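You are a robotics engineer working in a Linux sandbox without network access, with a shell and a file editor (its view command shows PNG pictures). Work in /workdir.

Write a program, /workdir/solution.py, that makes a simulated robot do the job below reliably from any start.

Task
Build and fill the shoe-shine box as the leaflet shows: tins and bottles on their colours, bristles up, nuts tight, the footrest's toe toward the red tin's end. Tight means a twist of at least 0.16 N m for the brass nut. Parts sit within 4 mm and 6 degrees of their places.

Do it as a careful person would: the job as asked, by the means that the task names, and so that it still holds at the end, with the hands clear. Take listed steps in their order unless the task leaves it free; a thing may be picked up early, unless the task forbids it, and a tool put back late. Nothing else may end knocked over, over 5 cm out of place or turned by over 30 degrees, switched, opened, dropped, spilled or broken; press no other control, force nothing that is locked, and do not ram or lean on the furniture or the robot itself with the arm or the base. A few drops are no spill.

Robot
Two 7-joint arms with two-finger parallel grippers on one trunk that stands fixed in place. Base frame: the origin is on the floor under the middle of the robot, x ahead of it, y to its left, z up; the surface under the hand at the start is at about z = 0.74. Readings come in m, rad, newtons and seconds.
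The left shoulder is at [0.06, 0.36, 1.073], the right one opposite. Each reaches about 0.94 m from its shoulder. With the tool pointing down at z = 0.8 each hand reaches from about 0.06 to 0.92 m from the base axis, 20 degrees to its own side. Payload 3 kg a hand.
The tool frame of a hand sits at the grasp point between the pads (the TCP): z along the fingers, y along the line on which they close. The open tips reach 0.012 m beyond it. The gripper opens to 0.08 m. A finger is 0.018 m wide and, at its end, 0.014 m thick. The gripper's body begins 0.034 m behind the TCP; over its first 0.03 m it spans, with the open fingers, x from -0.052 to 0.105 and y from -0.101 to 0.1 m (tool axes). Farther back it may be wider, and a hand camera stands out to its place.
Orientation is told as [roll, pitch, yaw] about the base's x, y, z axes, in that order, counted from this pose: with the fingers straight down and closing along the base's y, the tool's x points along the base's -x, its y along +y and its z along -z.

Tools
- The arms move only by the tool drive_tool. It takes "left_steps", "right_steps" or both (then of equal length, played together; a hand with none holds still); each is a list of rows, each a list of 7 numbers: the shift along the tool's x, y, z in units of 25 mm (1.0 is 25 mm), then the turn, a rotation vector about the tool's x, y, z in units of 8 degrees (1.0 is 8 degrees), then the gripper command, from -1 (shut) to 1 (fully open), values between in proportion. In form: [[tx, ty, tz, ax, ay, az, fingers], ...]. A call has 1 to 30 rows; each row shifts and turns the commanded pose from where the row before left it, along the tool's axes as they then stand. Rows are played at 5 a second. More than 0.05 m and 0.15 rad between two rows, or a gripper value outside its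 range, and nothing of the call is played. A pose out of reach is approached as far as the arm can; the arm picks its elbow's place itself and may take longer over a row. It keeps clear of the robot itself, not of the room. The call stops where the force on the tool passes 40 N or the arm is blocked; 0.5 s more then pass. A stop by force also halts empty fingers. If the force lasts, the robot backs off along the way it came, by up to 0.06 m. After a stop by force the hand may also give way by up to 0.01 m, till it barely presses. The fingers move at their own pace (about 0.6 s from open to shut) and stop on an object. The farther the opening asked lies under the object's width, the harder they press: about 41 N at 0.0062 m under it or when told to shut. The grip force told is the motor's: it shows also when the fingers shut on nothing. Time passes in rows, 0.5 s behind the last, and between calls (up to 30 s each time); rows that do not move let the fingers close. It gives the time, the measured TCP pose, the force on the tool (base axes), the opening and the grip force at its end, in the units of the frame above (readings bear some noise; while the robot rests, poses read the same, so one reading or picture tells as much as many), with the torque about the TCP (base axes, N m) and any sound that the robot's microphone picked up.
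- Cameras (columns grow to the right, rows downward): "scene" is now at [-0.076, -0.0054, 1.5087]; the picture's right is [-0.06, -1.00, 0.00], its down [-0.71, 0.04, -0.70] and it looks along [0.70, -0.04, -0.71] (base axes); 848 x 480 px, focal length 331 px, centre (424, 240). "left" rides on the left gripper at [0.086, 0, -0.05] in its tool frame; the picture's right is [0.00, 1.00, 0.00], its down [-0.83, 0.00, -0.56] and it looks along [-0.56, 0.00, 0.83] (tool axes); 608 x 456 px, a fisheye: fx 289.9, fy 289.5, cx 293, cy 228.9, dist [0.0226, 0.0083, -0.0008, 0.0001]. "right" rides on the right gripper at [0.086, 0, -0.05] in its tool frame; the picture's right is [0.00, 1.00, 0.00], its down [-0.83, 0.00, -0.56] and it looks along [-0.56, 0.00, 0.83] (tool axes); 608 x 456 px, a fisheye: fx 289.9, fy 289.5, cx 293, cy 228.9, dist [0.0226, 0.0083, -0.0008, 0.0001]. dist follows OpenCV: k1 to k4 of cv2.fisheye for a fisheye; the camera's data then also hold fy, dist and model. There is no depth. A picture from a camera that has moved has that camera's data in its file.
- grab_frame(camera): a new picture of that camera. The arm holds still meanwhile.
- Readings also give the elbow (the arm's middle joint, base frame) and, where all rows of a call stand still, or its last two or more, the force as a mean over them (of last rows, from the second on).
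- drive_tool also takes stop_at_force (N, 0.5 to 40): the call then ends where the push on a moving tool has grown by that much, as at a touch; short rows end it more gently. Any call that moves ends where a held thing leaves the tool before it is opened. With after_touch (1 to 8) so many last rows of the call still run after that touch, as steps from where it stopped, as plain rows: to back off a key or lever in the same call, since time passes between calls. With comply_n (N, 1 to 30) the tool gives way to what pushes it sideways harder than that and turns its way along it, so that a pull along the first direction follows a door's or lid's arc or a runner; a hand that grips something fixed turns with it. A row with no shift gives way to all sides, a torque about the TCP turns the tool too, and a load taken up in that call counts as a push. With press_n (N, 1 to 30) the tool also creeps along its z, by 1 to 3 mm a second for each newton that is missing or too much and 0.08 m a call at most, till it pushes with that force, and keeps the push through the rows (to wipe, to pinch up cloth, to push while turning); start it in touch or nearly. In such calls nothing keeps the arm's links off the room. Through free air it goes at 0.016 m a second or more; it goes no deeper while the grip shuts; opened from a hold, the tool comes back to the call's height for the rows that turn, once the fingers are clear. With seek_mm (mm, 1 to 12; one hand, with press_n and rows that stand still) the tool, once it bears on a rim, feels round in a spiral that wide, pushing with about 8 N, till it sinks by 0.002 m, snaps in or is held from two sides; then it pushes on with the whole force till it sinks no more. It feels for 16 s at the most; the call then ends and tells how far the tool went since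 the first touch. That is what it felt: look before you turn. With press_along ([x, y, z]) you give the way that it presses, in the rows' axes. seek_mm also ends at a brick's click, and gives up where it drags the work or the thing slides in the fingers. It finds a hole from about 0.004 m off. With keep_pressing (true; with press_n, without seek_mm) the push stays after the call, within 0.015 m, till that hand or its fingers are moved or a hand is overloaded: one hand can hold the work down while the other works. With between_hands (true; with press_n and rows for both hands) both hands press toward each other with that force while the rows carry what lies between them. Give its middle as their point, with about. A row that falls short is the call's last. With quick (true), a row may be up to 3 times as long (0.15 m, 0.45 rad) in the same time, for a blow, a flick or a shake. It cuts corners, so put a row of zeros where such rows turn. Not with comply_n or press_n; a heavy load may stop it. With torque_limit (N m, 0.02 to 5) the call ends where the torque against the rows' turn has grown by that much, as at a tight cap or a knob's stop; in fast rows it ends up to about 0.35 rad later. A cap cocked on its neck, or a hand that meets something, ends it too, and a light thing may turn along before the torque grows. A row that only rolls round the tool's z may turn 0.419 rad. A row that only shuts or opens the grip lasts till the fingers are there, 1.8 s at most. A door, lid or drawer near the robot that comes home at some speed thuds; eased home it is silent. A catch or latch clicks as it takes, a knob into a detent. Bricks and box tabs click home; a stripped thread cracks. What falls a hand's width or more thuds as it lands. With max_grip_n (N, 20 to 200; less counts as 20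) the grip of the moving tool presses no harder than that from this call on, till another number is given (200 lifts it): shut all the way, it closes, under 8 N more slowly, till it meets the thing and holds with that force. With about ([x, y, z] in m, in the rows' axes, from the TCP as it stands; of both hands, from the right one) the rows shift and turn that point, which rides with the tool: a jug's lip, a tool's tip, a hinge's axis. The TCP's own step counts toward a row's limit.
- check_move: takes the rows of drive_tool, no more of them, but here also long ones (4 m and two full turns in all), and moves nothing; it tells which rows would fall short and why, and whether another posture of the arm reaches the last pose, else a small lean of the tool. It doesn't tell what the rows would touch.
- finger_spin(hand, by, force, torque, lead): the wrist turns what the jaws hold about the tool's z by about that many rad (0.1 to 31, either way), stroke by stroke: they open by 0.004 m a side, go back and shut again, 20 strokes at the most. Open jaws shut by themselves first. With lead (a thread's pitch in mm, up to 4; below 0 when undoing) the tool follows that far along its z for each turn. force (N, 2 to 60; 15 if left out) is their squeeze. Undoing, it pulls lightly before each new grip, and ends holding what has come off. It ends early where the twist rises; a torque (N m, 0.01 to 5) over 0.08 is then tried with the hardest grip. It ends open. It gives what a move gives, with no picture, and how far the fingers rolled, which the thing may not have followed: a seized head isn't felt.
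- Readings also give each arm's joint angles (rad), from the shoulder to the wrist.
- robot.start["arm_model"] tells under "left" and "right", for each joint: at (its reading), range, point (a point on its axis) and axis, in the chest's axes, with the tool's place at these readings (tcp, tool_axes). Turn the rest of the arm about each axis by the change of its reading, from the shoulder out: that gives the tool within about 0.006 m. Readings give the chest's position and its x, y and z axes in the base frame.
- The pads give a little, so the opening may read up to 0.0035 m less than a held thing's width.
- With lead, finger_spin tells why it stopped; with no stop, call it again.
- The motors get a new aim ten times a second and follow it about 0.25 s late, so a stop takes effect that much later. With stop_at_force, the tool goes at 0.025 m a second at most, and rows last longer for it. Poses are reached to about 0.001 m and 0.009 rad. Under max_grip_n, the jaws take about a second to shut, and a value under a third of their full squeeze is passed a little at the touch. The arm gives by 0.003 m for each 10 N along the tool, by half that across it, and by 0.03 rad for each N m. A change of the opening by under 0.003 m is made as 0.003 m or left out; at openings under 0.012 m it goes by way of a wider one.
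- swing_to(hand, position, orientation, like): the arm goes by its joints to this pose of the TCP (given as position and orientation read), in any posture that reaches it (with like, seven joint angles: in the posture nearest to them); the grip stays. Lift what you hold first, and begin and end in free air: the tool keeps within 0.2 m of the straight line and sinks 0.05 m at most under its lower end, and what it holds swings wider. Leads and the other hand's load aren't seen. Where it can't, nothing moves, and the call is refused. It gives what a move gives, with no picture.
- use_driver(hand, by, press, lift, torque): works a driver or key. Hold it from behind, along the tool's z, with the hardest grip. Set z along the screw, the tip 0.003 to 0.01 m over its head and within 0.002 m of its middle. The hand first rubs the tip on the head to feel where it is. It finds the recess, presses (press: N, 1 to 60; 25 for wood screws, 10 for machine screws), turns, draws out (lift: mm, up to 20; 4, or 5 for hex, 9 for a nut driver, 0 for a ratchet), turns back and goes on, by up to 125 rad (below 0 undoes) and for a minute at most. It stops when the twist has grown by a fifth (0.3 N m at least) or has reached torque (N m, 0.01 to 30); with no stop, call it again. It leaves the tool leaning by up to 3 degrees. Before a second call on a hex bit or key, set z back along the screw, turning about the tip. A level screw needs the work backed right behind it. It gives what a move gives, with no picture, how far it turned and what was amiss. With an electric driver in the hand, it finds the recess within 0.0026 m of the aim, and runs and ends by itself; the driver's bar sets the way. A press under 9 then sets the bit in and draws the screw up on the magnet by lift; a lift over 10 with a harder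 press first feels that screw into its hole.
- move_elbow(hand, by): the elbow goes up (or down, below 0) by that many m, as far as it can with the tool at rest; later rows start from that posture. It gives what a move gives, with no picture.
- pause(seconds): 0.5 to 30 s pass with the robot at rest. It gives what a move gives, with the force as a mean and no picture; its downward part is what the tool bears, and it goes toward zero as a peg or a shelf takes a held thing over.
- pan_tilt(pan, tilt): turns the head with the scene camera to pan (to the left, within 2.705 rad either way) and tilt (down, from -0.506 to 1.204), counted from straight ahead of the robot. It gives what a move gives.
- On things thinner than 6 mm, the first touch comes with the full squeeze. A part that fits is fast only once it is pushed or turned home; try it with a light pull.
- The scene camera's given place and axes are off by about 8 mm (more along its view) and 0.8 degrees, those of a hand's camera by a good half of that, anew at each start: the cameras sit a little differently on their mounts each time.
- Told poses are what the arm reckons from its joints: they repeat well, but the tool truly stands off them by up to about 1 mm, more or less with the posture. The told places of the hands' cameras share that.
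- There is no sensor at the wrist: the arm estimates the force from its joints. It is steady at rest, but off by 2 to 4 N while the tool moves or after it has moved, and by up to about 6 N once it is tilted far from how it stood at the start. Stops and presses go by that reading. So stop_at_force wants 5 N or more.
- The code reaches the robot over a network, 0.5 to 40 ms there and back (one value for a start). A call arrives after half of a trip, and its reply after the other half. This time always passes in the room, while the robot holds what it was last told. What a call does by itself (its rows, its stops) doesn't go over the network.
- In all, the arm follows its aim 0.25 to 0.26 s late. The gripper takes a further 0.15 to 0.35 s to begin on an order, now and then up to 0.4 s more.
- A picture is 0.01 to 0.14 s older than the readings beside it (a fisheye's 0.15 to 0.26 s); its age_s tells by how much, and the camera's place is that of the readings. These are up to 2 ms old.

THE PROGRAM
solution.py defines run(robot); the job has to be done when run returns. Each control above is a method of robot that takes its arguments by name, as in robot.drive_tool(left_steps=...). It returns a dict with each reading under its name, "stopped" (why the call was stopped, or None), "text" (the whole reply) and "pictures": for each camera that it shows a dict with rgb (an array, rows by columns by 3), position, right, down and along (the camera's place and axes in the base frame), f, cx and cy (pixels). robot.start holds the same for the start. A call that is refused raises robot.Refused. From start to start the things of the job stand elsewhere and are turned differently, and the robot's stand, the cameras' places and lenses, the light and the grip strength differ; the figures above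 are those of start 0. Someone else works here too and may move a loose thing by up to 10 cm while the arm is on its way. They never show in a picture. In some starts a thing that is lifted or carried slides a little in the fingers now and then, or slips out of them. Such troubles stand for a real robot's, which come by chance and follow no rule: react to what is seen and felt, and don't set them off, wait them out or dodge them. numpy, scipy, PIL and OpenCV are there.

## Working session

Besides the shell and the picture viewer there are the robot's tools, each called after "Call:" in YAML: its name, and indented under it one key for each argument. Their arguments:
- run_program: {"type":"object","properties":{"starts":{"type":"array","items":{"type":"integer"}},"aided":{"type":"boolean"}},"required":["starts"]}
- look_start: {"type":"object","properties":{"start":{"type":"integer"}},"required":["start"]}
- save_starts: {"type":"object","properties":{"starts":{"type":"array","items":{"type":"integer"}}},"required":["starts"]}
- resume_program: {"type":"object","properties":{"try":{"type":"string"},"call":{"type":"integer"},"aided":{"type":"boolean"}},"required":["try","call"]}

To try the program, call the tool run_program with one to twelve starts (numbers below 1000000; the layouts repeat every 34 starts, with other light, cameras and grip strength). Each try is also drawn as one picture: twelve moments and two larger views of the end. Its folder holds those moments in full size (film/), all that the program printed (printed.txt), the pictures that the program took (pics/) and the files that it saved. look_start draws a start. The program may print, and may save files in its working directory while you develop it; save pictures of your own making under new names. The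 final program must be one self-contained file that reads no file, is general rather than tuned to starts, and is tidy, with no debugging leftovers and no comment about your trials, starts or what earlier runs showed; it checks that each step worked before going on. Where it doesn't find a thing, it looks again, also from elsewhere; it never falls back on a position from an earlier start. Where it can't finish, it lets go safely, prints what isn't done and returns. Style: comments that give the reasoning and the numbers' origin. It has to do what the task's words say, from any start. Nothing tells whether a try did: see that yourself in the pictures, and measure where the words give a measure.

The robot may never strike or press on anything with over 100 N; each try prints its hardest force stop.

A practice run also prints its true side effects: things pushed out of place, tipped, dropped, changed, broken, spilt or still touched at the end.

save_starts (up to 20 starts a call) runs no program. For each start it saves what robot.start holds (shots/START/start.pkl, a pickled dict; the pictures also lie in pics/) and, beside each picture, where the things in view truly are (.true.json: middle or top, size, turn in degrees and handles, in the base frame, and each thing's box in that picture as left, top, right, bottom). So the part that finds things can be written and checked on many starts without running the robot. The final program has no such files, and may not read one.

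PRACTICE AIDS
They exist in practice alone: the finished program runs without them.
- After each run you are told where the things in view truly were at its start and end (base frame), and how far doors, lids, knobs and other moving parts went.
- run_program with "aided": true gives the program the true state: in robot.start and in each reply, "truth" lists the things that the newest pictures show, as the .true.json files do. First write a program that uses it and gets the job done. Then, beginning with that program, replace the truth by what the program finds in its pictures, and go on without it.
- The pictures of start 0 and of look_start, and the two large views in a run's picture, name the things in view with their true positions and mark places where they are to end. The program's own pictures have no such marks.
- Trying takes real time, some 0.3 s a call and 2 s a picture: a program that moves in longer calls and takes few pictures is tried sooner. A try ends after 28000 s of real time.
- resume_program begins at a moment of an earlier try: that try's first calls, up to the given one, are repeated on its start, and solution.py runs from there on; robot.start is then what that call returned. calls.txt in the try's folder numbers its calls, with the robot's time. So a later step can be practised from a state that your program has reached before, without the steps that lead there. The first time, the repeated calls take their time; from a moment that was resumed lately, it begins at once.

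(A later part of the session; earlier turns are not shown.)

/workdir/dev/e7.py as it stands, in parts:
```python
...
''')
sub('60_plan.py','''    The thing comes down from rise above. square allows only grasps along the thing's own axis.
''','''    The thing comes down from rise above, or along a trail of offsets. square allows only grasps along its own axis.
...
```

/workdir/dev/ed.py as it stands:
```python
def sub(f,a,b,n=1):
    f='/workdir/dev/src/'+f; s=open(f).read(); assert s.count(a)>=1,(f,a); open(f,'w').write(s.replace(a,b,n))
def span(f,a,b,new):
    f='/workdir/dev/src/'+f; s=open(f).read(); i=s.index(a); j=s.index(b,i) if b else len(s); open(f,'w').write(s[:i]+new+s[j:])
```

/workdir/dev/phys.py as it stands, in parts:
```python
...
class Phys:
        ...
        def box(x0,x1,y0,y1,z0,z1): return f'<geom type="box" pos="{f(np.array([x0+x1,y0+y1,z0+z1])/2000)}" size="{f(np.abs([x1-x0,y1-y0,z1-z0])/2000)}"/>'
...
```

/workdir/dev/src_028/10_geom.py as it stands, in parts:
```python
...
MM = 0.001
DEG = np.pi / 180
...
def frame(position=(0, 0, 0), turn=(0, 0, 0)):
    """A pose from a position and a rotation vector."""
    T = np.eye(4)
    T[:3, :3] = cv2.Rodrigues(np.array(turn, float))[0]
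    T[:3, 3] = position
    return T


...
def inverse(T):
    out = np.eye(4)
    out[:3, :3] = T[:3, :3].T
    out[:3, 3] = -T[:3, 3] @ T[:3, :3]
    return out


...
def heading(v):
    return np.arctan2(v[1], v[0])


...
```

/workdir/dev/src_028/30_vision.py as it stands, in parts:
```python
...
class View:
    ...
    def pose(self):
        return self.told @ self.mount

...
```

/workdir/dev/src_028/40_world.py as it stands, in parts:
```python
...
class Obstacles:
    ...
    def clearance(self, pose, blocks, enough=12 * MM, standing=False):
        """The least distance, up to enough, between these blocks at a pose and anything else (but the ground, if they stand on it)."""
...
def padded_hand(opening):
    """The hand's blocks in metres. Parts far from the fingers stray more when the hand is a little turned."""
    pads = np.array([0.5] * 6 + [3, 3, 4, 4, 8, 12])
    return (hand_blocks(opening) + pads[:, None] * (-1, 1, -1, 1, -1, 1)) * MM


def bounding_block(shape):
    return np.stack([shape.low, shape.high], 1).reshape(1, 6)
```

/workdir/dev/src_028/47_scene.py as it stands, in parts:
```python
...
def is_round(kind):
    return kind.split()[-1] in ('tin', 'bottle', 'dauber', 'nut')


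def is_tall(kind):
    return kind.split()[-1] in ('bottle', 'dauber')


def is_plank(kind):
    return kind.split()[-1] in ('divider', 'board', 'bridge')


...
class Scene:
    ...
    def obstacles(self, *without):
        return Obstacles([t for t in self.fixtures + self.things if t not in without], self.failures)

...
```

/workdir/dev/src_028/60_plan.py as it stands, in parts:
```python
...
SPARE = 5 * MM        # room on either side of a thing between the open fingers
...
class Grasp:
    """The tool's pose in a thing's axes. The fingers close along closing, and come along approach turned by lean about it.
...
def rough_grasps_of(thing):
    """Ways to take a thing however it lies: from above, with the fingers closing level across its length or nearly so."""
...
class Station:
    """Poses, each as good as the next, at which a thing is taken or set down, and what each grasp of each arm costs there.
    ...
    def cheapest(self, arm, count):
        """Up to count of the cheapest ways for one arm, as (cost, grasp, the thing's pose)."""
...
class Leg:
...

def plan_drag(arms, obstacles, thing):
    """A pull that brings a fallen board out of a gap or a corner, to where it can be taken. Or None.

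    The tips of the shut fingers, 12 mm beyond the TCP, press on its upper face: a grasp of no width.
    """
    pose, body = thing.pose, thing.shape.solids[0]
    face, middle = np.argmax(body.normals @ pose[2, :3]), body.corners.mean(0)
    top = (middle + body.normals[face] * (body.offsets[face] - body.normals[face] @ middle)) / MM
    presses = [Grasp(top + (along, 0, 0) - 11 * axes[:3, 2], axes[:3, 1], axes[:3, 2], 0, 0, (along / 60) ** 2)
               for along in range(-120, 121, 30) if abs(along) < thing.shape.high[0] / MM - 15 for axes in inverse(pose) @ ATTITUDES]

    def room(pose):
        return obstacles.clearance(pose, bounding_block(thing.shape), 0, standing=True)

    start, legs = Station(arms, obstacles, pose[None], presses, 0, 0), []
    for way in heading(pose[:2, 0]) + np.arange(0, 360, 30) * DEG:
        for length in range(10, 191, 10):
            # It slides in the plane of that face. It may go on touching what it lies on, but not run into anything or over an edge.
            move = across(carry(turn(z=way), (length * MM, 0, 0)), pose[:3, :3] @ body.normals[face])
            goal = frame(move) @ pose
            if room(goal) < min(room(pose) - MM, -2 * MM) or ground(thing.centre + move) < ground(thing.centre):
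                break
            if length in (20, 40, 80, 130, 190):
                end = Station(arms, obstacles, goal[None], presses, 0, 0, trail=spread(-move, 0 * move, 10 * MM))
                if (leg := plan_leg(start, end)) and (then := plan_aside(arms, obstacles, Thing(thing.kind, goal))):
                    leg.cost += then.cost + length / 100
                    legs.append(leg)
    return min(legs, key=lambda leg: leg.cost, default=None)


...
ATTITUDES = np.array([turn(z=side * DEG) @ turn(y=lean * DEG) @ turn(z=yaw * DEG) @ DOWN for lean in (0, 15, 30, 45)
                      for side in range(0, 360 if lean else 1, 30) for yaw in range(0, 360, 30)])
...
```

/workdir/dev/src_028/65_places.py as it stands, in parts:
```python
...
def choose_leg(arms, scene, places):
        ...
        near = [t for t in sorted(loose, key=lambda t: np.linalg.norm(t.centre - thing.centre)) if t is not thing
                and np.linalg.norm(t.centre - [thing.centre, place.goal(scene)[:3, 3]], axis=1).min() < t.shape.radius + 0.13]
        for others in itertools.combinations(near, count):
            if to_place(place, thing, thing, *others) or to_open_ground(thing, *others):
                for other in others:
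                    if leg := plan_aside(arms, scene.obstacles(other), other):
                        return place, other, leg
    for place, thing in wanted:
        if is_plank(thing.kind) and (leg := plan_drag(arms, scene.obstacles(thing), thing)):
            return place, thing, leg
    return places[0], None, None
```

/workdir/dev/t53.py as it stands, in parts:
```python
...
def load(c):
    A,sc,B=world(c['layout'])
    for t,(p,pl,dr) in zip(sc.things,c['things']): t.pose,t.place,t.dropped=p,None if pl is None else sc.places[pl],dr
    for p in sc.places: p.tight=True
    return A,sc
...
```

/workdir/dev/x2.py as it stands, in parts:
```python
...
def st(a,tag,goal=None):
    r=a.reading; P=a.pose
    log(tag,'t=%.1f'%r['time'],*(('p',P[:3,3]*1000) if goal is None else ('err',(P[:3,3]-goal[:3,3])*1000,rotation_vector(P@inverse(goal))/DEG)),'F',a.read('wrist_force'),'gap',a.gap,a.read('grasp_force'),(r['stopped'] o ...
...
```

```bash
cd /workdir/dev; cat src/45_find.py src/47_scene.py
```

```text
# ---------------------------------------------------------------------------
# Searching pictures for things whose place is not known
# ---------------------------------------------------------------------------

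CELL, TILE = 4 * MM, 24   # the search grid, and the cells along a side of the tiles that it is done in
SLANTS = 8                # edges are told apart by their direction in steps of 22.5 degrees
MATERIALS = [name for name in COLOURS if name not in ('board', 'table')]


def colour_evidence(rgb, heights):
    """For each material, from -1 to 1: how much better it explains these colours than the ground behind them does."""
    seen = tints(rgb)

    def density(name, spread):
        misses = (seen[..., None, :] - tints(np.array(COLOURS[name]))) / np.float32(spread)
        return np.exp(-0.5 * np.sum(misses * misses, -1)).mean(-1) / np.prod(spread)

    # The spreads are those measured on the parts, and on the evenly coloured board and table. The
    # cap keeps a part that has the ground's own colour from counting as absent.
    parts = {name: density(name, (0.28, 0.11, 0.15)) for name in MATERIALS}
    behind = np.select([heights > BOARD_Z, heights > TABLE_Z], [parts['walnut'], density('board', (0.18, 0.045, 0.07))],
                       density('table', (0.15, 0.04, 0.05)))
    background = np.minimum(0.6 * behind, 45) + 0.3 * np.mean(list(parts.values()), 0)
    return np.stack([np.tanh(0.5 * np.log((parts[name] + 0.5) / (background + 2))) for name in MATERIALS])


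def evidence_of(view):
    """Maps at half the picture's size: one for edges of each slant, then one for each material. 0 where the hand hides."""
    du, dv = view.slopes
    brightness = np.linalg.norm(view.smooth, axis=2)
    maps = []
    for angle in np.arange(SLANTS) * np.pi / SLANTS:
        c, s = np.float32(np.cos(angle)), np.float32(np.sin(angle))
        along, across = np.linalg.norm(du * c + dv * s, axis=2), np.linalg.norm(dv * c - du * s, axis=2)
        contrast = np.maximum(across - 1.5 * along - 1.5, 0) / (brightness + 40)
        # Edges are widened to half a grid cell either way, and count less amid print or bristles.
        clarity = cv2.dilate(contrast / (contrast + 0.04), np.ones((3, 3)))[::2, ::2]
        maps.append(2 * (clarity - 0.7 * cv2.GaussianBlur(clarity, (0, 0), 6) - 0.12))
    eye, rays = view.pose[:3, 3], view.rays(2.0 * np.moveaxis(np.indices(maps[0].shape)[::-1], 0, -1))
    heights = ground(eye + rays * (BOARD_Z - eye[2]) / np.minimum(rays[..., 2:], -0.1))
    maps = np.concatenate([maps, 0.6 * colour_evidence(view.smooth[::2, ::2] * view.gain, heights)]).astype(np.float32)
    clear = view.clear(eye + 0.3 * rays[::2, ::2].reshape(-1, 3)).reshape(rays[::2, ::2].shape[:2])
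    return maps * cv2.erode(np.kron(clear, np.ones((2, 2), np.float32)), np.ones((3, 3)), borderValue=0)


def even_directions(count):
    z, angle = 1 - (2 * np.arange(count) + 1) / count, np.arange(count) * np.pi * (3 - np.sqrt(5))
    return np.c_[np.sqrt(1 - z * z)[:, None] * np.c_[np.cos(angle), np.sin(angle)], z]


SIGHTS = even_directions(160)


def marks_from(shape, eye):
    """What a shape shows to an eye: 48 points on edges and 24 on faces, each with its direction and its map."""

    def some(weights, count):
        return np.searchsorted(np.cumsum(weights), (np.arange(count) + 0.5) / count * np.sum(weights))

    points, directions, silhouette = shape.outline(eye)
    spots, colours = shape.faces(eye)
    if not (len(points) and len(spots)):
        return None
    edges = some(np.linalg.norm(np.cross(directions, unit(eye - points)), axis=1) * (1 + silhouette), 48)
    faces = some(np.ones(len(spots)), 24)
    return np.vstack([np.c_[points[edges] - shape.centre, directions[edges], np.full(48, -1)],
                      np.c_[spots[faces] - shape.centre, np.zeros((24, 3)), [SLANTS + MATERIALS.index(c) for c in colours[faces]]]])


@functools.cache
def marks_of(shape, sight):
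    return marks_from(shape, shape.centre + 0.3 * SIGHTS[sight])


def evidence_at(view, marks, pixels, directions):
    """The evidence for marks at many pixels each (last axis but one), where their edges run in these directions."""
    rows = view.evidence.shape[1]
    slant = np.round(np.arctan2(directions[..., 1], directions[..., 0]) * SLANTS / np.pi) % SLANTS
    top = rows * np.where(marks[..., 6] < 0, slant, marks[..., 6]).astype(np.float32).reshape(-1, 1)
    u, v = pixels
    return cv2.remap(np.vstack(view.evidence), u, np.clip(v, 0, rows - 1, out=v) + top, cv2.INTER_NEAREST)


def shifted_scores(views, shape, pose, shifts):
    """How well a shape matches the views at a pose moved by each of many small shifts."""
    scores = np.zeros(len(shifts))
    for view in views:
        marks = marks_from(shape, carry(inverse(pose), view.pose[:3, 3]))
        if marks is None:
            continue
        points = carry(pose, marks[:, :3] + shape.centre)
        ahead = view.project(points + MM * marks[:, 3:6] @ pose[:3, :3].T) - view.project(points)
        pixels = np.moveaxis(view.project(points[:, None] + shifts) / 2, -1, 0).astype(np.float32)
        scores += evidence_at(view, marks, np.ascontiguousarray(pixels), ahead).mean(0)
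    return scores / len(views)


def sweep(views, shape, stances, region, levels, count):
    """Tries a shape in each stance on each cell of a region (x0, x1, y0, y1). Returns the best few poses.

    A stance is a pose with the shape's centre over the origin and its lowest point at height 0.
    levels(points) gives the heights on which it may stand there.
    """
    steps = (np.arange(TILE) - (TILE - 1) / 2) * CELL
    cells = np.array([(x, y, 0) for x in steps for y in steps])
    # Nine knots of a tile are projected exactly, its cells by a parabola through them.
    knots = np.array([(x, y, 0) for x in (-1, 0, 1) for y in (-1, 0, 1)]) * steps[-1]
    t = steps / steps[-1]
    blend = np.kron(*[np.array([t * (t - 1) / 2, 1 - t * t, t * (t + 1) / 2], np.float32)] * 2)
    turns, centres = stances[:, :3, :3], stances[:, :3, :3] @ shape.centre + stances[:, :3, 3]
    x0, x1, y0, y1 = region
    found = []
    for x, y in itertools.product(*[np.arange(low, high, TILE * CELL) - steps[0] for low, high in ((x0, x1), (y0, y1))]):
        for level in levels(1.3 * knots + (x, y, 0)):
            middle = np.array([x, y, level])
            scores, seen = np.zeros((len(stances), len(cells)), np.float32), np.zeros(len(cells))
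            for view in views:
                shown = sample(view.evidence[0], view.project(cells + middle + centres[0])[None] / 2)[0] != 0
                if shown.mean() < 0.05:
                    continue
                sights = np.argmax((view.pose[:3, 3] - middle - centres[0]) @ turns @ SIGHTS.T, 1)
                marks = np.array([marks_of(shape, sight) for sight in sights])
                points = marks[..., :3] @ turns.transpose(0, 2, 1) + (centres + middle)[:, None]
                pixels = view.project(points[:, :, None] + knots) / 2
                ahead = view.project(points + MM * marks[..., 3:6] @ turns.transpose(0, 2, 1)) / 2 - pixels[:, :, 4]
                pixels = [pixels[..., axis].astype(np.float32).reshape(-1, 9) @ blend for axis in (0, 1)]
                scores += evidence_at(view, marks, pixels, ahead).reshape(len(stances), -1, len(cells)).mean(1)
                seen += shown
            best = scores.max(0) / (seen + 1) * ((cells[:, 0] + x < x1) & (cells[:, 1] + y < y1))
            peaks = np.flatnonzero((best == maximum_filter(best.reshape(TILE, TILE), 5).ravel()) & (best > 0))
            found += [(best[k], frame(cells[k] + middle) @ stances[scores[:, k].argmax()]) for k in peaks]
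    return distinct(shape.centre[None], [pose for _, pose in sorted(found, key=lambda peak: -peak[0])], count, 10 * MM)


def distinct(points, poses, count, distance):
    """The first count of the poses that each put one of a thing's points this far from where the earlier ones do."""
    chosen = []
    for pose in poses:
        if len(chosen) < count and all(np.linalg.norm(carry(pose - other, points), axis=1).max() > distance for other in chosen):
            chosen.append(pose)
    return chosen


def stances_of(shape, lean, yaws):
    poses = np.array([turn(z=yaw) @ lean @ frame(-shape.centre) for yaw in yaws])
    return shift(z=-carry(poses[0], shape.corners)[:, 2].min()) @ poses


def likeness(views, shape, pose, others):
    """How well a shape at a pose explains the views, and how much of it they show (1 for all of it in one view).

    A part that is there gives 0.4 to 0.9, bare ground about 0.
    """
    total = shown = 0.0
    for view in views:
        spots, colours = shape.faces(carry(inverse(pose), view.pose[:3, 3]))
        spots = carry(pose, spots)
        clear = view.clear(spots, others)
        sighting = Sighting(view, shape, pose, others, 3)
        if clear.any() and sighting.weights.sum() > 6:
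            edges = np.average((sighting.clarity * np.exp(-0.5 * sighting.offsets ** 2)).max(1), weights=sighting.weights)
            u, v = np.round(view.project(spots[clear]) / 2).astype(int).T
            colour = view.evidence[[SLANTS + MATERIALS.index(name) for name in colours[clear]], v, u].mean()
            total, shown = total + clear.mean() * (edges + 0.7 * colour), shown + clear.mean()
    return total / (shown + 0.1), shown
# ---------------------------------------------------------------------------
# The scene: what the pictures have shown of every part
# ---------------------------------------------------------------------------

# Likeness from which a part counts as plainly seen and as found, and under which it is in doubt and gone.
CLEAR, FOUND, DOUBTFUL, GONE = 0.5, 0.36, 0.2, 0.08

# How a part may lie about, as turns about its x axis in degrees: upright, over the work board's
# edge or against the leaflet, on its side, upside down. The footrest tips over its row of pegs.
# The rarer a stance is, the more it has to beat the others by in likeness.
LEANS = {'tin': {0: 0, 22: 0.02, 90: 0.2, 180: 0.28}, 'nut': {0: 0, 24: 0.04, 90: 0.1, 180: 0.1},
         'bottle': {0: 0, 32: 0.03, 55: 0.03, 90: 0}, 'dauber': {0: 0, 40: 0.03, 70: 0.03, 94: 0},
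         'brush': {0: 0, 22: 0.03, 90: 0.08, 180: 0.1}, 'footrest': {0: 0, 52: 0, -52: 0, 180: 0.08},
         'bridge': {0: 0, 90: 0.05}, 'divider': {0: 0, 45: 0.05, 90: 0}, 'board': {0: 0, 45: 0.05, 90: 0}}

PAD = np.array([(x, 0, z) for x in range(-8, 9, 2) for z in range(-6, 12, 2)]) * MM   # points on a finger's pad, in the tool's axes


def is_round(kind):
    return kind.split()[-1] in ('tin', 'bottle', 'dauber', 'nut')


def is_tall(kind):
    return kind.split()[-1] in ('bottle', 'dauber')


def is_plank(kind):
    return kind.split()[-1] in ('divider', 'board', 'bridge')


def is_long(kind):
    return SHAPES[kind].radius > 60 * MM


def hangs_by_stud(thing, gap):
    return thing.kind == 'end board' and gap < 8 * MM


def odd_leans(thing):
    """Every way in which a fallen part may lie on others: rolled about its length, and with one end up to 80 mm higher."""
    rolls = range(-165 if thing.kind == 'footrest' else 0, 181, 15)
    pitches = [0] if is_round(thing.kind) else np.arange(-3, 4) * 14 * MM / thing.shape.radius
    return [(turn(y=pitch) @ turn(x=roll * DEG), 0.25) for roll in rolls for pitch in pitches]


def around(point, reach):
    return point[0] - reach, point[0] + reach, point[1] - reach, point[1] + reach


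def within(point, region):
    return region[0] < point[0] < region[1] and region[2] < point[1] < region[3]


def is_level(pose):
    return tilt(pose) < 2 * DEG


class Scene:
    def __init__(self):
        self.base = Thing('base', np.eye(4), BASE)
        self.leaflet = Thing('leaflet', None, LEAFLET)
        self.fixtures = [self.base, self.leaflet, Thing('fittings', np.eye(4), FITTINGS), Thing('bin', np.eye(4), BIN)]
        self.things = [Thing(kind) for kind in (*SEATS, 'nut', 'nut', 'footrest')] + [Thing(*rack) for rack in RACKS]
        self.steps = leaflet_steps()
        self.places = [place for step in self.steps for place in step]
        self.failures = []

    def obstacles(self, *without):
        return Obstacles([t for t in self.fixtures + self.things if t not in without], self.failures)

    def others(self, *without):
        """What may hide a part."""
        return [(t.shape, t.pose) for t in [self.base, *self.things] if t.pose is not None and t not in without]

    @property
    def lost(self):
        return [t for t in self.things if t.pose is None]

    def find_leaflet(self, views):
        """The leaflet stands behind the box, facing the robot. Returns whether it was found."""

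        def best(poses):
            return max([fitted(views, LEAFLET, pose, (3, 6, 1, 0.1, 0.1, 1), self.others()) for pose in poses],
                       key=lambda found: found[1], default=(None, 0))

        stances = stances_of(LEAFLET, np.eye(4), np.arange(-14, 15) * DEG)
        pose, support = best(sweep(views, LEAFLET, stances, (0.21, 0.33, -0.09, 0.09), lambda points: [TABLE_Z], 8))
        if pose is not None:
            # Its long foot fixes all but the place along that line, which only its two sides show.
            pose, support = best([pose @ shift(y=y) for y in np.arange(-0.24, 0.24, 10 * MM)])
        self.leaflet.pose = pose
        return support > 0.4

    def base_in(self, views):
        """The base's pose as the views show it, or None. It is loose and slides under a few newtons."""
        old = self.base.pose
        level = frame(old[:3, 3] * (1, 1, 0), (0, 0, heading(old[:, 0])))
        pose, support = tracked(views, BASE, [level], (1, 1, 0.7, 0.12, 0.12, 0.2), (4, 4, 0.7, 0.12, 0.12, 1), self.others(self.base))
        return pose if support > 0.2 else None

    def strayed_base_in(self, views):
        """The same for a base that has been pushed far. Its true pose has a support over 0.4, a false one under 0.3."""
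        stances = stances_of(BASE, np.eye(4), np.arange(-25, 26, 2.5) * DEG)
        for guess in sweep(views, BASE, stances, around(self.base.centre, 0.14), lambda points: [BOARD_Z], 5):
            contents = [(t.shape, guess @ inverse(self.base.pose) @ t.pose) for t in self.things if t.place]
            pose, support = fitted(views, BASE, guess, (4, 4, 0.7, 0.12, 0.12, 1.5), contents, True)
            if support > 0.35 and likeness(views, BASE, pose, contents)[1] > 0.3:
                return pose
        return None

    def track_base(self, views, far=False):
        """Moves the base, with all that is in it, to where the views show it. Returns whether they do."""
        pose = self.base_in(views)
        if pose is None and far:
            pose = self.strayed_base_in(views)
        self.base.sure = pose is not None
        if self.base.sure:
            for thing in self.things:
                if thing.place:
                    thing.pose = pose @ inverse(self.base.pose) @ thing.pose
            self.base.pose = pose
        return self.base.sure

    def fit_held(self, thing, tool, gap, views):
        """Corrects the pose of a thing between the pads, by the hand's own view and, if there is one, one from the side.

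        It can only slide and swing in the plane of the pads, the tool's x-z plane. Returns how well it then shows.
        """
        others, shape, start = self.others(thing), thing.shape, thing.pose

        def rarity(slide, swing):
            # As a rule it has stayed put. If not, it has mostly slid downward, and that by any length.
            slide = np.maximum(slide / MM, (-np.inf, -np.inf, -11)) * (1, 1, 0.3)
            return 0.02 * np.linalg.norm(slide, axis=-1) + min(0.01 * abs(swing) / DEG, 0.06)

        def belies_gap(pose, slides):
            # What lies between the pads has to be as wide as they stand apart, or up to 3.5 mm wider.
            inner, outer = (shape.depth(carry(inverse(pose), carry(tool, PAD + (0, width / 2, 0)) - slides[:, None])).max(1)
                            for width in (gap - 3 * MM, gap + 5 * MM))
            return (inner < 0) | (outer > 0)

        slides = np.array([(x, 0, z) for x in range(-32, 33) for z in range(-32, 33)]) * MM @ tool[:3, :3].T
        slides = slides[np.linalg.norm(slides - np.clip(slides, -20 * MM * UP, -5 * MM * UP), axis=1) < 11.5 * MM]
        belied = belies_gap(start, slides)
        # An end board that hangs by its stud swings farther, and spins about the stud too.
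        most, spins, give = (48 * DEG, np.arange(-24, 25, 4) * DEG, 2) if hangs_by_stud(thing, gap) else (30 * DEG, [0], 0.5)
        # From one swing to the next, the thing's far end moves by about 1.5 mm.
        count = round(most / np.clip(1.5 * MM / shape.radius, 1.2 * DEG, 4 * DEG))
        rough = []
        for swing, spin in itertools.product(np.arange(-count, count + 1) * most / count, spins):
            pose = tool @ turn(y=swing) @ inverse(tool) @ start @ turn(z=spin)
            scores = shifted_scores(views, shape, pose, slides) - 0.2 * (rarity(slides, 3 * swing) + 0.3 * belied)
            rough += [(scores[k], swing, frame(slides[k]) @ pose) for k in np.argsort(-scores)[:30]]
        rough.sort(key=lambda guess: -guess[0])
        guesses = distinct(shape.corners, [start] + [pose for _, swing, pose in rough if swing == 0], 4, 2.5 * MM)
        guesses = distinct(shape.corners, guesses + [pose for _, _, pose in rough], 7, 2.5 * MM)
        found = []
        for guess in guesses:
            pose, support = fitted(views, shape, guess, (1.2, 0.4, 1.2, give, 0.7, give, 3), others, False, tool)
            change, score = inverse(tool) @ pose @ inverse(start) @ tool, 0.6 * likeness(views, shape, pose, others)[0] + 0.4 * support
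            doubt = rarity(tool[:3, :3] @ change[:3, 3], rotation_vector(change)[1]) + 0.3 * belies_gap(pose, np.zeros((1, 3)))[0]
            found.append((score - doubt, score, pose))
        _, score, thing.pose = max(found, key=lambda entry: entry[0])
        return score

    def refit(self, thing, views, wide=False):
        """Corrects a part's pose by the views. Returns its likeness, or None if they show too little of it."""
        others, guesses = self.others(thing), [thing.pose]
        if thing.place:
            spreads = (1.2, 1.2, 1, 0.7, 0.7, 0.7)
            if thing.kind == 'nut' and not thing.place.tight:
                guesses = [shift(z=height * MM) @ thing.place.goal(self) for height in (0, 3, 6)]
        else:
            spreads = (3, 3, 0.7, 0.3, 0.3, 2) if is_level(thing.pose) else (3, 3, 2, 4, 4, 4)
        poses = [fitted(views, thing.shape, guess, spreads, others, wide)[0] for guess in guesses]
        (score, shown), pose = max([(likeness(views, thing.shape, pose, others), pose) for pose in poses], key=lambda found: found[0])
        if shown < 0.4:
            return None
        if is_round(thing.kind):
            # No picture tells a round part's roll, so it keeps the one that its grasp was planned for.
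            pose = pose @ turn(z=-heading((inverse(thing.pose) @ pose)[:2, 0]))
        if score > DOUBTFUL:
            thing.pose = rested(thing.shape, pose)
        return score

    def seems_gone(self, thing, views, least_shown):
        """Whether a part that was felt and seen to sit in its place is plainly not there."""
        score, shown = likeness(views, thing.shape, thing.pose, self.others(thing))
        return score < GONE and shown > least_shown and not thing.trusted

    def misfit(self, shape, pose, without):
        """How far (m) a pose is from one in which a part could rest: sunk into something, afloat, or about to topple."""
        points, centre = carry(pose, shape.points), carry(pose, shape.centre)
        inner = carry(pose, shape.skin[:, :3] - 1.5 * MM * shape.skin[:, 3:])
        touch = ground(points) - points[:, 2]
        depth = touch.max()
        for other in self.fixtures + self.things:
            if other.pose is not None and other is not without:
                if np.linalg.norm(other.centre - centre) < shape.radius + other.shape.radius:
                    back = inverse(other.pose)
                    into = other.shape.depth(carry(back, points))
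                    touch = np.maximum(touch, into)
                    # Pins, sockets and racks reach into the parts that they hold. Two like parts at
                    # one pose only touch with their skins, so the room that they share counts too.
                    if other.kind != 'fittings':
                        depth = max(depth, into.max(), 50 * MM * np.mean(other.shape.depth(carry(back, inner)) > 0) - 5 * MM)
        # Its middle has to lie over the points on which it bears, or nearly does.
        bearing = cv2.convexHull(np.float32(points[touch > min(touch.max(), 0) - 3.5 * MM, :2] / MM))
        overhang = -cv2.pointPolygonTest(bearing, tuple(centre[:2] / MM), True) * MM
        return max(depth, -touch.max(), min(overhang, 8 * MM))

    def sightings(self, thing, views, region, odd=False):
        """Poses in a region that look like this part, in its usual stances or in the odd ones, each with the stance's rarity."""
        shape, others = thing.shape, self.others(thing)
        # What falls into the filled box comes to lie on the parts there; elsewhere, on the tins, the bridge or the side boards.
        heaps = [0.012, 0.024, 0.036, 0.048] if any(t.place for t in self.things) else []
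        heaps += [t.pose[2, 3] + BRIDGE_HEIGHT * MM for t in self.things if t.place and t.kind == 'bridge']
        beside = [0.009, 0.028] if thing.dropped and not odd else []
        # Holders keep a part at heights that the sweep does not try.
        held = [pose for kind, pose in RACKS if kind == thing.kind] + [
            shift(z=share * place.mouth) @ place.goal(self) for place in self.places for share in (0, 0.5) if place.kind == thing.kind]

        def levels(points):
            heights = np.unique(ground(points))
            return [*heights, *(heaps[odd::1 + odd] if heights.max() == 0 else beside)]

        usual = [(turn(x=lean * DEG), rarity) for lean, rarity in LEANS[thing.kind.split()[-1]].items()]
        for lean, rarity in odd_leans(thing) if odd else usual:
            # The far end of a part moves by 7 mm from one stance to the next.
            radius = shape.radius * (np.sin(tilt(lean)) if is_round(thing.kind) else 1)
            yaws = np.linspace(0, 2 * np.pi, max(1, int(2 * np.pi * radius / (7 * MM))), endpoint=False)
            poses = sweep(views, shape, stances_of(shape, lean, yaws), region, levels, 1 if odd else 4)
            upright = is_level(lean) and not odd
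            for pose in poses + held if upright else poses:
                pose = fitted(views, shape, pose, (3, 3, 1.2, 0.3, 0.3, 4) if upright else (3, 3, 3, 7, 7, 4), others)[0]
                # That a part has left its place takes plain proof.
                strayed = thing.last_place and apart(pose, thing.last_place.goal(self))[0] > 5 * MM
                yield pose, rarity * (0.2 if thing.dropped else 1) + 0.1 * bool(strayed)

    def search(self, things, views, region):
        """Gives lost parts the poses that explain the views best, the clearest first."""

        def merit(thing, pose, rarity):
            score, shown = likeness(views, thing.shape, pose, self.others(thing))
            # Up to 3 mm of misfit are within the errors. One view alone does not tell a part's height.
            return score - rarity - 0.04 * max(self.misfit(thing.shape, pose, thing) / MM - 3, 0) - 0.3 * max(1.5 - shown, 0)

        poses = {}
        for thing in things:
            if thing.kind not in poses:
                found = poses[thing.kind] = list(self.sightings(thing, views, region))
                # The odd stances are many, so they are tried only round the spot where a part fell, and only in need.
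                if thing.dropped and within(thing.last_seen, region) and not any(merit(thing, *one) > CLEAR + 0.15 for one in found):
                    found += self.sightings(thing, views, region, odd=True)
        queue = [[merit(thing, *found), thing, *found] for thing in things for found in poses[thing.kind]]
        while queue := sorted((entry for entry in queue if entry[1].pose is None and entry[0] > FOUND), key=lambda entry: -entry[0]):
            score, thing, pose, rarity = queue[0]
            # Parts found meanwhile may have taken its room.
            queue[0][0] = merit(thing, pose, rarity)
            if queue[0][0] > score - 0.01:
                thing.pose, thing.clear = rested(thing.shape, pose), score > CLEAR

    def update(self, views, region):
        """Checks what is known of a region against the views, and searches it for what is missing."""
        self.track_base(views, far=True)
        unclear = []
        for thing in self.things:
            if thing.pose is None or not within(thing.centre, region):
                continue
            if thing.place and thing.sure:
                if self.seems_gone(thing, views, 1.2):
                    thing.lose()
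                continue
            score = self.refit(thing, views, wide=not thing.place)
            if score is not None and score < (GONE if thing.place else CLEAR):
                unclear += [(thing, thing.pose)] * bool(score > DOUBTFUL)
                thing.lose()
        self.search(self.lost, views, region)
        for thing, pose in unclear:
            if thing.pose is None and self.misfit(thing.shape, pose, thing) < 5 * MM:
                thing.pose = pose
        self.take_stock()

    def take_stock(self):
        """Notes which parts sit in their places."""
        for place in self.places:
            sitting = [t for t in self.things if t.kind == place.kind and t.pose is not None and place.holds(self, t)]
            for thing in self.things:
                if thing.place is place or thing in sitting[:1]:
                    thing.place = place if thing in sitting[:1] else None
```

```bash
cd /workdir/dev; cat phys.py | head -80; grep -hE "bottle \||dauber \|" r0.txt r1.txt | awk '{print $1}' | sort | uniq -c; grep -hE "bottle \||dauber \|" r0.txt r1.txt | grep -E "\[(1[2-9][0-9]|2[0-9][0-9])," | cut -c1-170
```

```text
# my own rough physics model, to see how dropped parts come to lie
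import mujoco
from t21 import *
DENS={'tin':1000,'bottle':900,'dauber':650,'brush':550,'nut':8000,'divider':700,'board':650,'bridge':650,'footrest':3000}
def f(v): return ' '.join('%.6f'%x for x in np.ravel(v))
def quat(T): return np.roll(Rotation.from_matrix(T[:3,:3]).as_quat(),1)
class Phys:
    def __init__(s,sc,moving,mu=.6):
        s.sc=sc; s.meshes=[]; out=[]
        def box(x0,x1,y0,y1,z0,z1): return f'<geom type="box" pos="{f(np.array([x0+x1,y0+y1,z0+z1])/2000)}" size="{f(np.abs([x1-x0,y1-y0,z1-z0])/2000)}"/>'
        def geom(so,extra=''):
            c=so.corners; n=len(c)//2; lo,hi=c.min(0),c.max(0); straight=np.allclose(c[:n,:2],c[n:,:2])
            if straight and n>=16: return f'<geom type="cylinder" pos="{f((lo+hi)/2)}" size="{f([(hi-lo)[0]/2,(hi-lo)[2]/2])}" {extra}/>'
            if straight and n==4: return f'<geom type="box" pos="{f((lo+hi)/2)}" size="{f((hi-lo)/2)}" {extra}/>'
            s.meshes.append(f'<mesh name="m{len(s.meshes)}" vertex="{f(c)}"/>'); return f'<geom type="mesh" mesh="m{len(s.meshes)-1}" {extra}/>'
        out+=[box(-260,450,-640,640,-80,-26),box(-205,134,-440,440,-40,-14),'<geom type="plane" pos="0 0 -.76" size="5 5 1"/>']
        out+=[geom(so) for so in BASE.bodies]+[geom(so) for so in FITTINGS.bodies[12:]]
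        for (x,y,reach,t) in((-165,300,97,3.5),(-115,300,97,3.5),(-65,300,97,3.5),(5,255,50,6.5),(90,355,50,6.5)):
            out+=[box(x+sd*t,x+sd*(t+3.6),y+e*reach-7,y+e*reach+7,-14,2) for sd in(-1,1) for e in(-1,1)]
        for e in(-1,1): out+=[box(-186,-134,e*80-5,e*80+5,-14,-4)]+[box(-160+sd*19,-160+sd*26,e*80-5,e*80+5,-14,4) for sd in(-1,1)]
        for name,paint in(('black tin',23),('brown tin',23),('red tin',23),('white bottle',11),('blue bottle',11),('dauber',8)):
            r=paint+6.2
            for a in np.arange(12)*np.pi/6:
                out.append(f'<geom type="box" pos="{f(np.r_[np.add(SEATS[name],(r*np.cos(a),r*np.sin(a))),3.15]/1000)}" euler="0 0 {a/DEG}" size="{f(np.array([1.2,r*.28,3.15])/1000)}"/>')
        L=sc.leaflet.pose; out.append(f'<body pos="{f(L[:3,3])}" quat="{f(quat(L))}">{geom(LEAFLET.solids[0])}</body>')
        s.free=[]
        for t in sc.things:
            if t.pose is None: continue
            free=t in moving or not(t.kind in('nut','footrest','bridge') and (t.place or tilt(t.pose)<.05))
            if t.kind=='end board' and t.place and any(w.kind=='bridge' and w.place for w in sc.things): free=False
            g=''.join(geom(so,f'density="{DENS[t.kind.split()[-1]]}"') for so in t.shape.bodies)
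            out.append(f'<body pos="{f(t.pose[:3,3])}" quat="{f(quat(t.pose))}">{"<freejoint/>"*free}{g}</body>')
            if free: s.free.append(t)
        xml=f'<mujoco><option timestep="0.001" cone="elliptic" impratio="3"><flag multiccd="enable"/></option><default><geom friction="{mu} .005 .0004" condim="6" solref="0.004 1"/></default><asset>{"".join(s.meshes)}</asset><worldbody>{"".join(out)}</worldbody></mujoco>'
        s.m=mujoco.MjModel.from_xml_string(xml); s.d=mujoco.MjData(s.m)
    def run(s,secs,kick=None):
        if kick: k=s.free.index(kick[0]); s.d.qvel[6*k:6*k+6]=kick[1]
        mujoco.mj_step(s.m,s.d,int(secs*1000)); moved=[]
        for k,t in enumerate(s.free):
            q=s.d.qpos[7*k:7*k+7]; T=frame(q[:3],Rotation.from_quat(np.roll(q[3:],-1)).as_rotvec())
            if t.kind in('bridge','divider','side board') and T[2,2]<-.3: T=T@frame(t.shape.centre,(np.pi,0,0))@frame(-t.shape.centre)
            if np.linalg.norm(carry(T,t.shape.corners).mean(0)-carry(t.pose,t.shape.corners).mean(0))>3*MM or abs(tilt(T)-tilt(t.pose))>4*DEG or t.dropped:
                t.pose=T; t.dropped=True; moved.append(t)
                if t.place and not t.place.holds(s.sc,t): t.place=None
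        s.sc.take_stock(); return moved
def ps(T): return '%s t%.0f y%.0f'%((T[:3,3]*1000).round().astype(int).tolist(),tilt(T)/DEG,heading(T[:2,0])/DEG)
if __name__=='__main__':
  cases=[]
  for i in map(int,sys.argv[2:]):
    A,sc,B=world(i); rng=np.random.default_rng(i); t0=time.time()
    for step in sc.steps:
        while P:=[p for p in step if not p.filler(sc)]:
            place,th,L=choose_leg(A,sc,P)
            if not L: th=[w for w in sc.things if w.kind==place.kind and not w.place][0]; th.pose=place.goal(sc); th.place=place; continue
            g=L.grasp.pose; a=L.arm; a.told_aim=a.box@shift(z=.03)@L.start@g; a.load,a.hold,a.opening=th,inverse(g),0
            a.reading={**a.reading,a.side+'_joint angles':[0]*6+[a.sign*a.posture(a.aim)[1]]}
            way=route(a,sc.obstacles(th),shift(z=(place.mouth if L.place else RACK_MOUTH)+HOVER)@L.goal@g); a.load=None
            keep=[(t.pose,t.place) for t in sc.things]
            for n in range(3 if L.place else 0):
                path=[a.aim]
                for P in way:
                    m=max(1,int(np.ceil(max(apart(path[-1],P)[0]/.025,apart(path[-1],P)[1]/(7.5*DEG))))); path+=[between(path[-1],P,(j+1)/m) for j in range(m)]
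                k=min(int(rng.integers(1,12)),len(path)-1); share=k; T=path[k]@inverse(g)
                v=(path[k]-path[k-1])[:3,3]; v=unit(v)*min(np.linalg.norm(v),.025)*5
                th.pose=nudged(T,rng.normal(size=3)*.7*MM,rng.normal(size=3)*1.2*DEG); th.dropped=True
                moved=Phys(sc,[th],rng.uniform(.4,.9)).run(2,(th,np.r_[v,rng.normal(size=3)*.4]))
                cases.append(dict(layout=i,kind=th.kind,share=share,things=[(t.pose,t.place and sc.places.index(t.place),t.dropped) for t in sc.things],
                    text='; '.join('%s %s%s'%(t.kind,ps(t.pose),' P'*bool(t.place)) for t in moved)))
                for t,(p,pl) in zip(sc.things,keep): t.pose,t.place,t.dropped=p,pl,False
            th.pose=L.goal; th.place=L.place
    print(i,'%.0fs'%(time.time()-t0),flush=True)
  pickle.dump(cases,open(sys.argv[1],'wb'))
     10 FAIL
     80 ok
ok   0 60 dauber | dauber [140, -405, -14] t94 y94 | daub:r4H 4s
ok   0 61 dauber | dauber [120, -397, -2] t94 y59 | daub:r2>[-132, -220] daub:l7 28s
FAIL 0 115 white bottle | white bottle [148, -99, -12] t90 y-0 | NONE white bottle 26s
ok   0 157 dauber | dauber [121, -147, 1] t110 y-175 | daub:r5>[-80, -383] daub:r2>[-80, -357] daub:r3 9s
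ok   0 158 dauber | dauber [188, -196, -14] t94 y-16 | daub:r4>[-80, -327] daub:r5 11s
FAIL 1 20 white bottle | white bottle [155, -116, -12] t90 y180 | NONE white bottle 38s
ok   1 66 white bottle | white bottle [121, -191, 4] t104 y96 | whit:r3>[-77, -250] whit:l4 2s
FAIL 1 68 white bottle | white bottle [148, -106, -12] t90 y0 | NONE white bottle 33s
FAIL 1 114 white bottle | white bottle [249, -408, -12] t90 y-58 | NONE white bottle 20s
FAIL 1 159 blue bottle | blue bottle [130, -214, 1] t103 y-86 | NONE blue bottle 11s
FAIL 1 160 blue bottle | blue bottle [126, -216, 3] t104 y-91 | NONE blue bottle 12s
ok   1 162 white bottle | white bottle [127, -203, 0] t90 y-13 | whit:r6R>[-63, -182] whit:r2>[-107, -295] whit:l5 22s
FAIL 1 163 white bottle | white bottle [161, -177, -12] t90 y-129 | NONE white bottle 15s
ok   1 210 white bottle | white bottle [145, -226, -12] t90 y90 | whit:r5>[-78, -227] whit:r2>[-93, -317] whit:r3 4s
FAIL 1 211 white bottle | white bottle [229, -183, -12] t90 y-168 | NONE white bottle 24s
```

```bash
cd /workdir/dev; export OMP_NUM_THREADS=1 OPENBLAS_NUM_THREADS=1; cat > t63.py <<'E'
from t53 import *
for f,n in [(0,20),(0,115),(1,14),(1,20),(1,68),(1,114),(1,159),(1,160),(1,163),(1,211)]:
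    c=pickle.load(open('de%d.pkl'%f,'rb'))[n]; A,sc=load(c)
    th=[t for t in sc.things if t.dropped and t.kind==c['kind']][0]
    ob=sc.obstacles(th); G=rough_grasps_of(th); st=Station(A,ob,th.pose[None],G)
    L=sc.leaflet.pose
    print(f,n,'lay',c['layout'],'box',A[0].box[:2,3].round(3),c['text'],'| centre',(th.centre*1000).round(),'axis',th.pose[:3,2].round(2),'leaflet',(L[:2,3]*1000).round(),'%.0f'%(heading(L[:2,0])/DEG),'reach',np.isfinite(st.costs).sum(1),'of',len(G),[len(st.cheapest(a,5)) for a in A])
E
python3 t63.py
```

```text
0 20 lay 0 box [ 0.655 -0.04 ] white bottle [9, -95, 16] t93 y-36 | centre [  3. -57.  15.] axis [-0.14  0.99 -0.05] leaflet [181. -38.] -2 reach [186 143] of 232 [0, 0]
0 115 lay 4 box [ 0.655 -0.14 ] white bottle [148, -99, -12] t90 y-0 | centre [148. -61. -12.] axis [ 0.  1. -0.] leaflet [165.  30.] 0 reach [149   0] of 221 [0, 0]
1 14 lay 13 box [0.655 0.01 ] dauber [106, -83, 1] t90 y6 | centre [103. -55.   1.] axis [-0.09  1.    0.01] leaflet [165.  30.] 0 reach [156  48] of 228 [5, 0]
1 20 lay 13 box [0.655 0.01 ] white bottle [155, -116, -12] t90 y180 | centre [155. -77. -12.] axis [-0.01  1.   -0.  ] leaflet [165.  30.] 0 reach [49  6] of 221 [0, 0]
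1 68 lay 14 box [ 0.655 -0.09 ] white bottle [148, -106, -12] t90 y0 | centre [148. -68. -12.] axis [ 0.  1. -0.] leaflet [165.  30.] 0 reach [140   0] of 221 [0, 0]
1 114 lay 19 box [0.705 0.01 ] white bottle [249, -408, -12] t90 y-58 | centre [ 277. -382.  -12.] axis [0.72 0.69 0.  ] leaflet [165.  30.] 0 reach [0 0] of 221 [0, 0]
1 159 lay 2 box [0.755 0.01 ] blue bottle [130, -214, 1] t103 y-86 | centre [ 162. -233.   -7.] axis [ 0.83 -0.51 -0.22] leaflet [187.  74.] -5 reach [20  0] of 234 [0, 0]
1 160 lay 2 box [0.755 0.01 ] blue bottle [126, -216, 3] t104 y-91 | centre [ 159. -233.   -6.] axis [ 0.86 -0.46 -0.23] leaflet [187.  74.] -5 reach [24  0] of 234 [0, 0]
1 163 lay 2 box [0.755 0.01 ] white bottle [161, -177, -12] t90 y-129 | centre [ 191. -202.  -12.] axis [ 0.77 -0.64  0.  ] leaflet [187.  74.] -5 reach [0 0] of 221 [0, 0]
1 211 lay 26 box [ 0.755 -0.04 ] white bottle [229, -183, -12] t90 y-168 | centre [ 239. -221.  -12.] axis [ 0.25 -0.97 -0.  ] leaflet [165.  30.] 0 reach [0 0] of 221 [0, 0]
```

```bash
cd /workdir/dev; export OMP_NUM_THREADS=1 OPENBLAS_NUM_THREADS=1; python3 - <<'E'
import sys; sys.path.insert(0,'/workdir/dev')
from ed import *
span('60_plan.py','def plan_drag(','    def room(pose):','''def plan_drag(arms, obstacles, thing):
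    """A pull that brings a fallen board or bottle out of a gap or a corner, to where it can be taken. Or None.

    The tips of the shut fingers, 12 mm beyond the TCP, press on its upper face: a grasp of no width.
    """
    pose, rolls = thing.pose, is_round(thing.kind)
    body, lengthwise = thing.shape.solids[-1 if thing.kind == 'dauber' else 0], np.eye(3)[2 if rolls else 0]
    face, middle = np.argmax(body.normals @ pose[2, :3]), body.corners.mean(0)
    top = (middle + body.normals[face] * (body.offsets[face] - body.normals[face] @ middle)) / MM
    places = [along for along in (0, *range(-135, 136, 30)) if abs(along) < np.ptp(body.corners @ lengthwise) / 2 / MM - 10]
    presses = [Grasp(top + along * lengthwise - 11 * axes[:3, 2], axes[:3, 1], axes[:3, 2], 0, 0, (along / 60) ** 2)
               for along in places for axes in inverse(pose) @ ATTITUDES]

''')
sub('60_plan.py','''    for way in heading(pose[:2, 0]) + np.arange(0, 360, 30) * DEG:
''','''    # Pulled across its axis, a round thing would roll out from under the tips.
    for way in heading(pose[:2, :3] @ lengthwise) + np.arange(0, 360, 180 if rolls else 30) * DEG:
''')
sub('60_plan.py',"if is_plank(thing.kind) and (leg := plan_drag","if (is_plank(thing.kind) or is_tall(thing.kind)) and (leg := plan_drag")
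E
cat ed.py; grep -n -A14 "^def plan_drag" src/60_plan.py | tail -4; (python3 t53.py de0.pkl all 20 115 > q0.txt; python3 t53.py de1.pkl all 14 20 >> q0.txt) & python3 t53.py de1.pkl all 68 159 160 ; wait; cat q0.txt
```

```text
def sub(f,a,b,n=1):
    f='/workdir/dev/src/'+f; s=open(f).read(); assert s.count(a)>=1,(f,a); open(f,'w').write(s.replace(a,b,n))
def span(f,a,b,new):
    f='/workdir/dev/src/'+f; s=open(f).read(); i=s.index(a); j=s.index(b,i) if b else len(s); open(f,'w').write(s[:i]+new+s[j:])
384-               for along in places for axes in inverse(pose) @ ATTITUDES]
385-
386-    def room(pose):
387-        return obstacles.clearance(pose, bounding_block(thing.shape), 0, standing=True)
FAIL 1 68 white bottle | white bottle [148, -106, -12] t90 y0 | NONE white bottle 25s
FAIL 1 159 blue bottle | blue bottle [130, -214, 1] t103 y-86 | NONE blue bottle 11s
FAIL 1 160 blue bottle | blue bottle [126, -216, 3] t104 y-91 | NONE blue bottle 11s
FAIL 0 20 white bottle | white bottle [9, -95, 16] t93 y-36 | NONE white bottle 32s
FAIL 0 115 white bottle | white bottle [148, -99, -12] t90 y-0 | NONE white bottle 26s
FAIL 1 14 dauber | dauber [106, -83, 1] t90 y6 | NONE dauber 27s
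FAIL 1 20 white bottle | white bottle [155, -116, -12] t90 y180 | NONE white bottle 30sTraceback (most recent call last):
  File "<stdin>", line 21, in <module>
  File "/workdir/dev/ed.py", line 2, in sub
    f='/workdir/dev/src/'+f; s=open(f).read(); assert s.count(a)>=1,(f,a); open(f,'w').write(s.replace(a,b,n))
                                                      ^^^^^^^^^^^^^
AssertionError: ('/workdir/dev/src/60_plan.py', 'if is_plank(thing.kind) and (leg := plan_drag')
```

```bash
cd /workdir/dev; export OMP_NUM_THREADS=1 OPENBLAS_NUM_THREADS=1; python3 - <<'E'
import sys; sys.path.insert(0,'/workdir/dev')
from ed import *
sub('65_places.py',"if is_plank(thing.kind) and (leg := plan_drag","if (is_plank(thing.kind) or is_tall(thing.kind)) and (leg := plan_drag")
E
(python3 t53.py de0.pkl all 20 115 > q0.txt; python3 t53.py de1.pkl all 14 20 >> q0.txt) & python3 t53.py de1.pkl all 68 159 160 ; wait; cat q0.txt
```

```text
ok   1 68 white bottle | white bottle [148, -106, -12] t90 y0 | whit:r5D>[148, -236] whit:r3R>[102, -273] whit:r2>[-77, -205] whit:l4 52s
FAIL 1 159 blue bottle | blue bottle [130, -214, 1] t103 y-86 | NONE blue bottle 11s
FAIL 1 160 blue bottle | blue bottle [126, -216, 3] t104 y-91 | NONE blue bottle 11s
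FAIL 0 20 white bottle | white bottle [9, -95, 16] t93 y-36 | NONE white bottle 32s
ok   0 115 white bottle | white bottle [148, -99, -12] t90 y-0 | whit:r5D>[148, -229] whit:r3R>[42, -243] whit:r2>[-92, -205] whit:l4 59s
ok   1 14 dauber | dauber [106, -83, 1] t90 y6 | daub:r4D>[123, -270] daub:r2>[-110, -338] daub:r6 33s
FAIL 1 20 white bottle | white bottle [155, -116, -12] t90 y180 | NONE white bottle 33s
```

```bash
cd /workdir/dev; export OMP_NUM_THREADS=1 OPENBLAS_NUM_THREADS=1; cat > t63.py <<'E'
from t53 import *
import __main__
_S=Station
for f,n in [(0,20),(1,20),(1,159)]:
    c=pickle.load(open('de%d.pkl'%f,'rb'))[n]; A,sc=load(c)
    th=[t for t in sc.things if t.dropped and t.kind==c['kind']][0]
    ob=sc.obstacles(th); pose=th.pose
    body=th.shape.solids[0]; lengthwise=np.eye(3)[2]
    face, middle = np.argmax(body.normals @ pose[2, :3]), body.corners.mean(0)
    top = (middle + body.normals[face] * (body.offsets[face] - body.normals[face] @ middle)) / MM
    presses = [Grasp(top + along * lengthwise - 11 * axes[:3, 2], axes[:3, 1], axes[:3, 2], 0, 0, (along / 60) ** 2) for along in (0,-15,15) for axes in inverse(pose) @ ATTITUDES]
    st=Station(A,ob,pose[None],presses,0,0)
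    print(f,n,np.isfinite(st.costs).sum(1),[len(st.cheapest(a,50)) for a in A], 'room',ob.clearance(pose,bounding_block(th.shape),0,standing=True)*1000)
    for sg in (-1,1):
      print([ (round(ob.clearance(frame(sg*L*MM*pose[:3,2])@pose,bounding_block(th.shape),0,standing=True)*1000,1)) for L in range(10,191,20)])
    G=rough_grasps_of(th); s=Station(A,ob,th.pose[None],G)
    r=[(ob.clearance(th.pose@G[k].pose,padded_hand(G[k].width+2*SPARE))*1000,G[k].width*1000,s.costs[0,k]) for k in np.where(np.isfinite(s.costs[0]))[0]]
    print(np.array(sorted(r)[::-1][:4]))
E
python3 t63.py
```

```text
0 20 [974 694] [50, 50] room -2.1947146253958363
[np.float64(-3.3), np.float64(-10.9), np.float64(-10.9), np.float64(-10.9), np.float64(-9.0), 0, 0, 0, 0, 0]
[np.float64(-4.8), np.float64(-8.6), np.float64(-9.3), np.float64(-9.3), np.float64(-11.2), np.float64(-13.2), np.float64(-13.2), np.float64(-13.0), np.float64(-13.0), np.float64(-9.1)]
[[-2.737 21.22   2.12 ]
 [-2.737 21.22   0.   ]
 [-3.478 39.375  0.   ]
 [-3.726 27.486  0.   ]]
1 20 [540 170] [1, 1] room -1.2754069316845627
[np.float64(-1.3), np.float64(-1.4), np.float64(-1.5), np.float64(-1.6), np.float64(-1.6), np.float64(-1.6), np.float64(-1.6), 0, 0, 0]
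[np.float64(-1.2), np.float64(-1.1), np.float64(-1.0), np.float64(-0.9), np.float64(-0.8), np.float64(-0.7), np.float64(-0.6), np.float64(-0.5), np.float64(-0.6), np.float64(-0.6)]
[[-23.434  34.071   0.446]
 [-23.479  39.425   0.483]
 [-23.525  37.389   2.799]
 [-23.525  37.389   0.503]]
1 159 [209   0] [28, 0] room -2.847706500013543
[np.float64(-5.6), np.float64(-7.8), np.float64(-7.8), np.float64(-7.8), np.float64(-5.5), 0, 0, 0, 0, 0]
[np.float64(-2.3), 0, 0, 0, 0, 0, 0, 0, 0, 0]
[[-13.285  26.06    0.952]
 [-13.285  26.06    0.647]
 [-15.901  34.875   1.07 ]
 [-15.901  34.875   0.755]]
```

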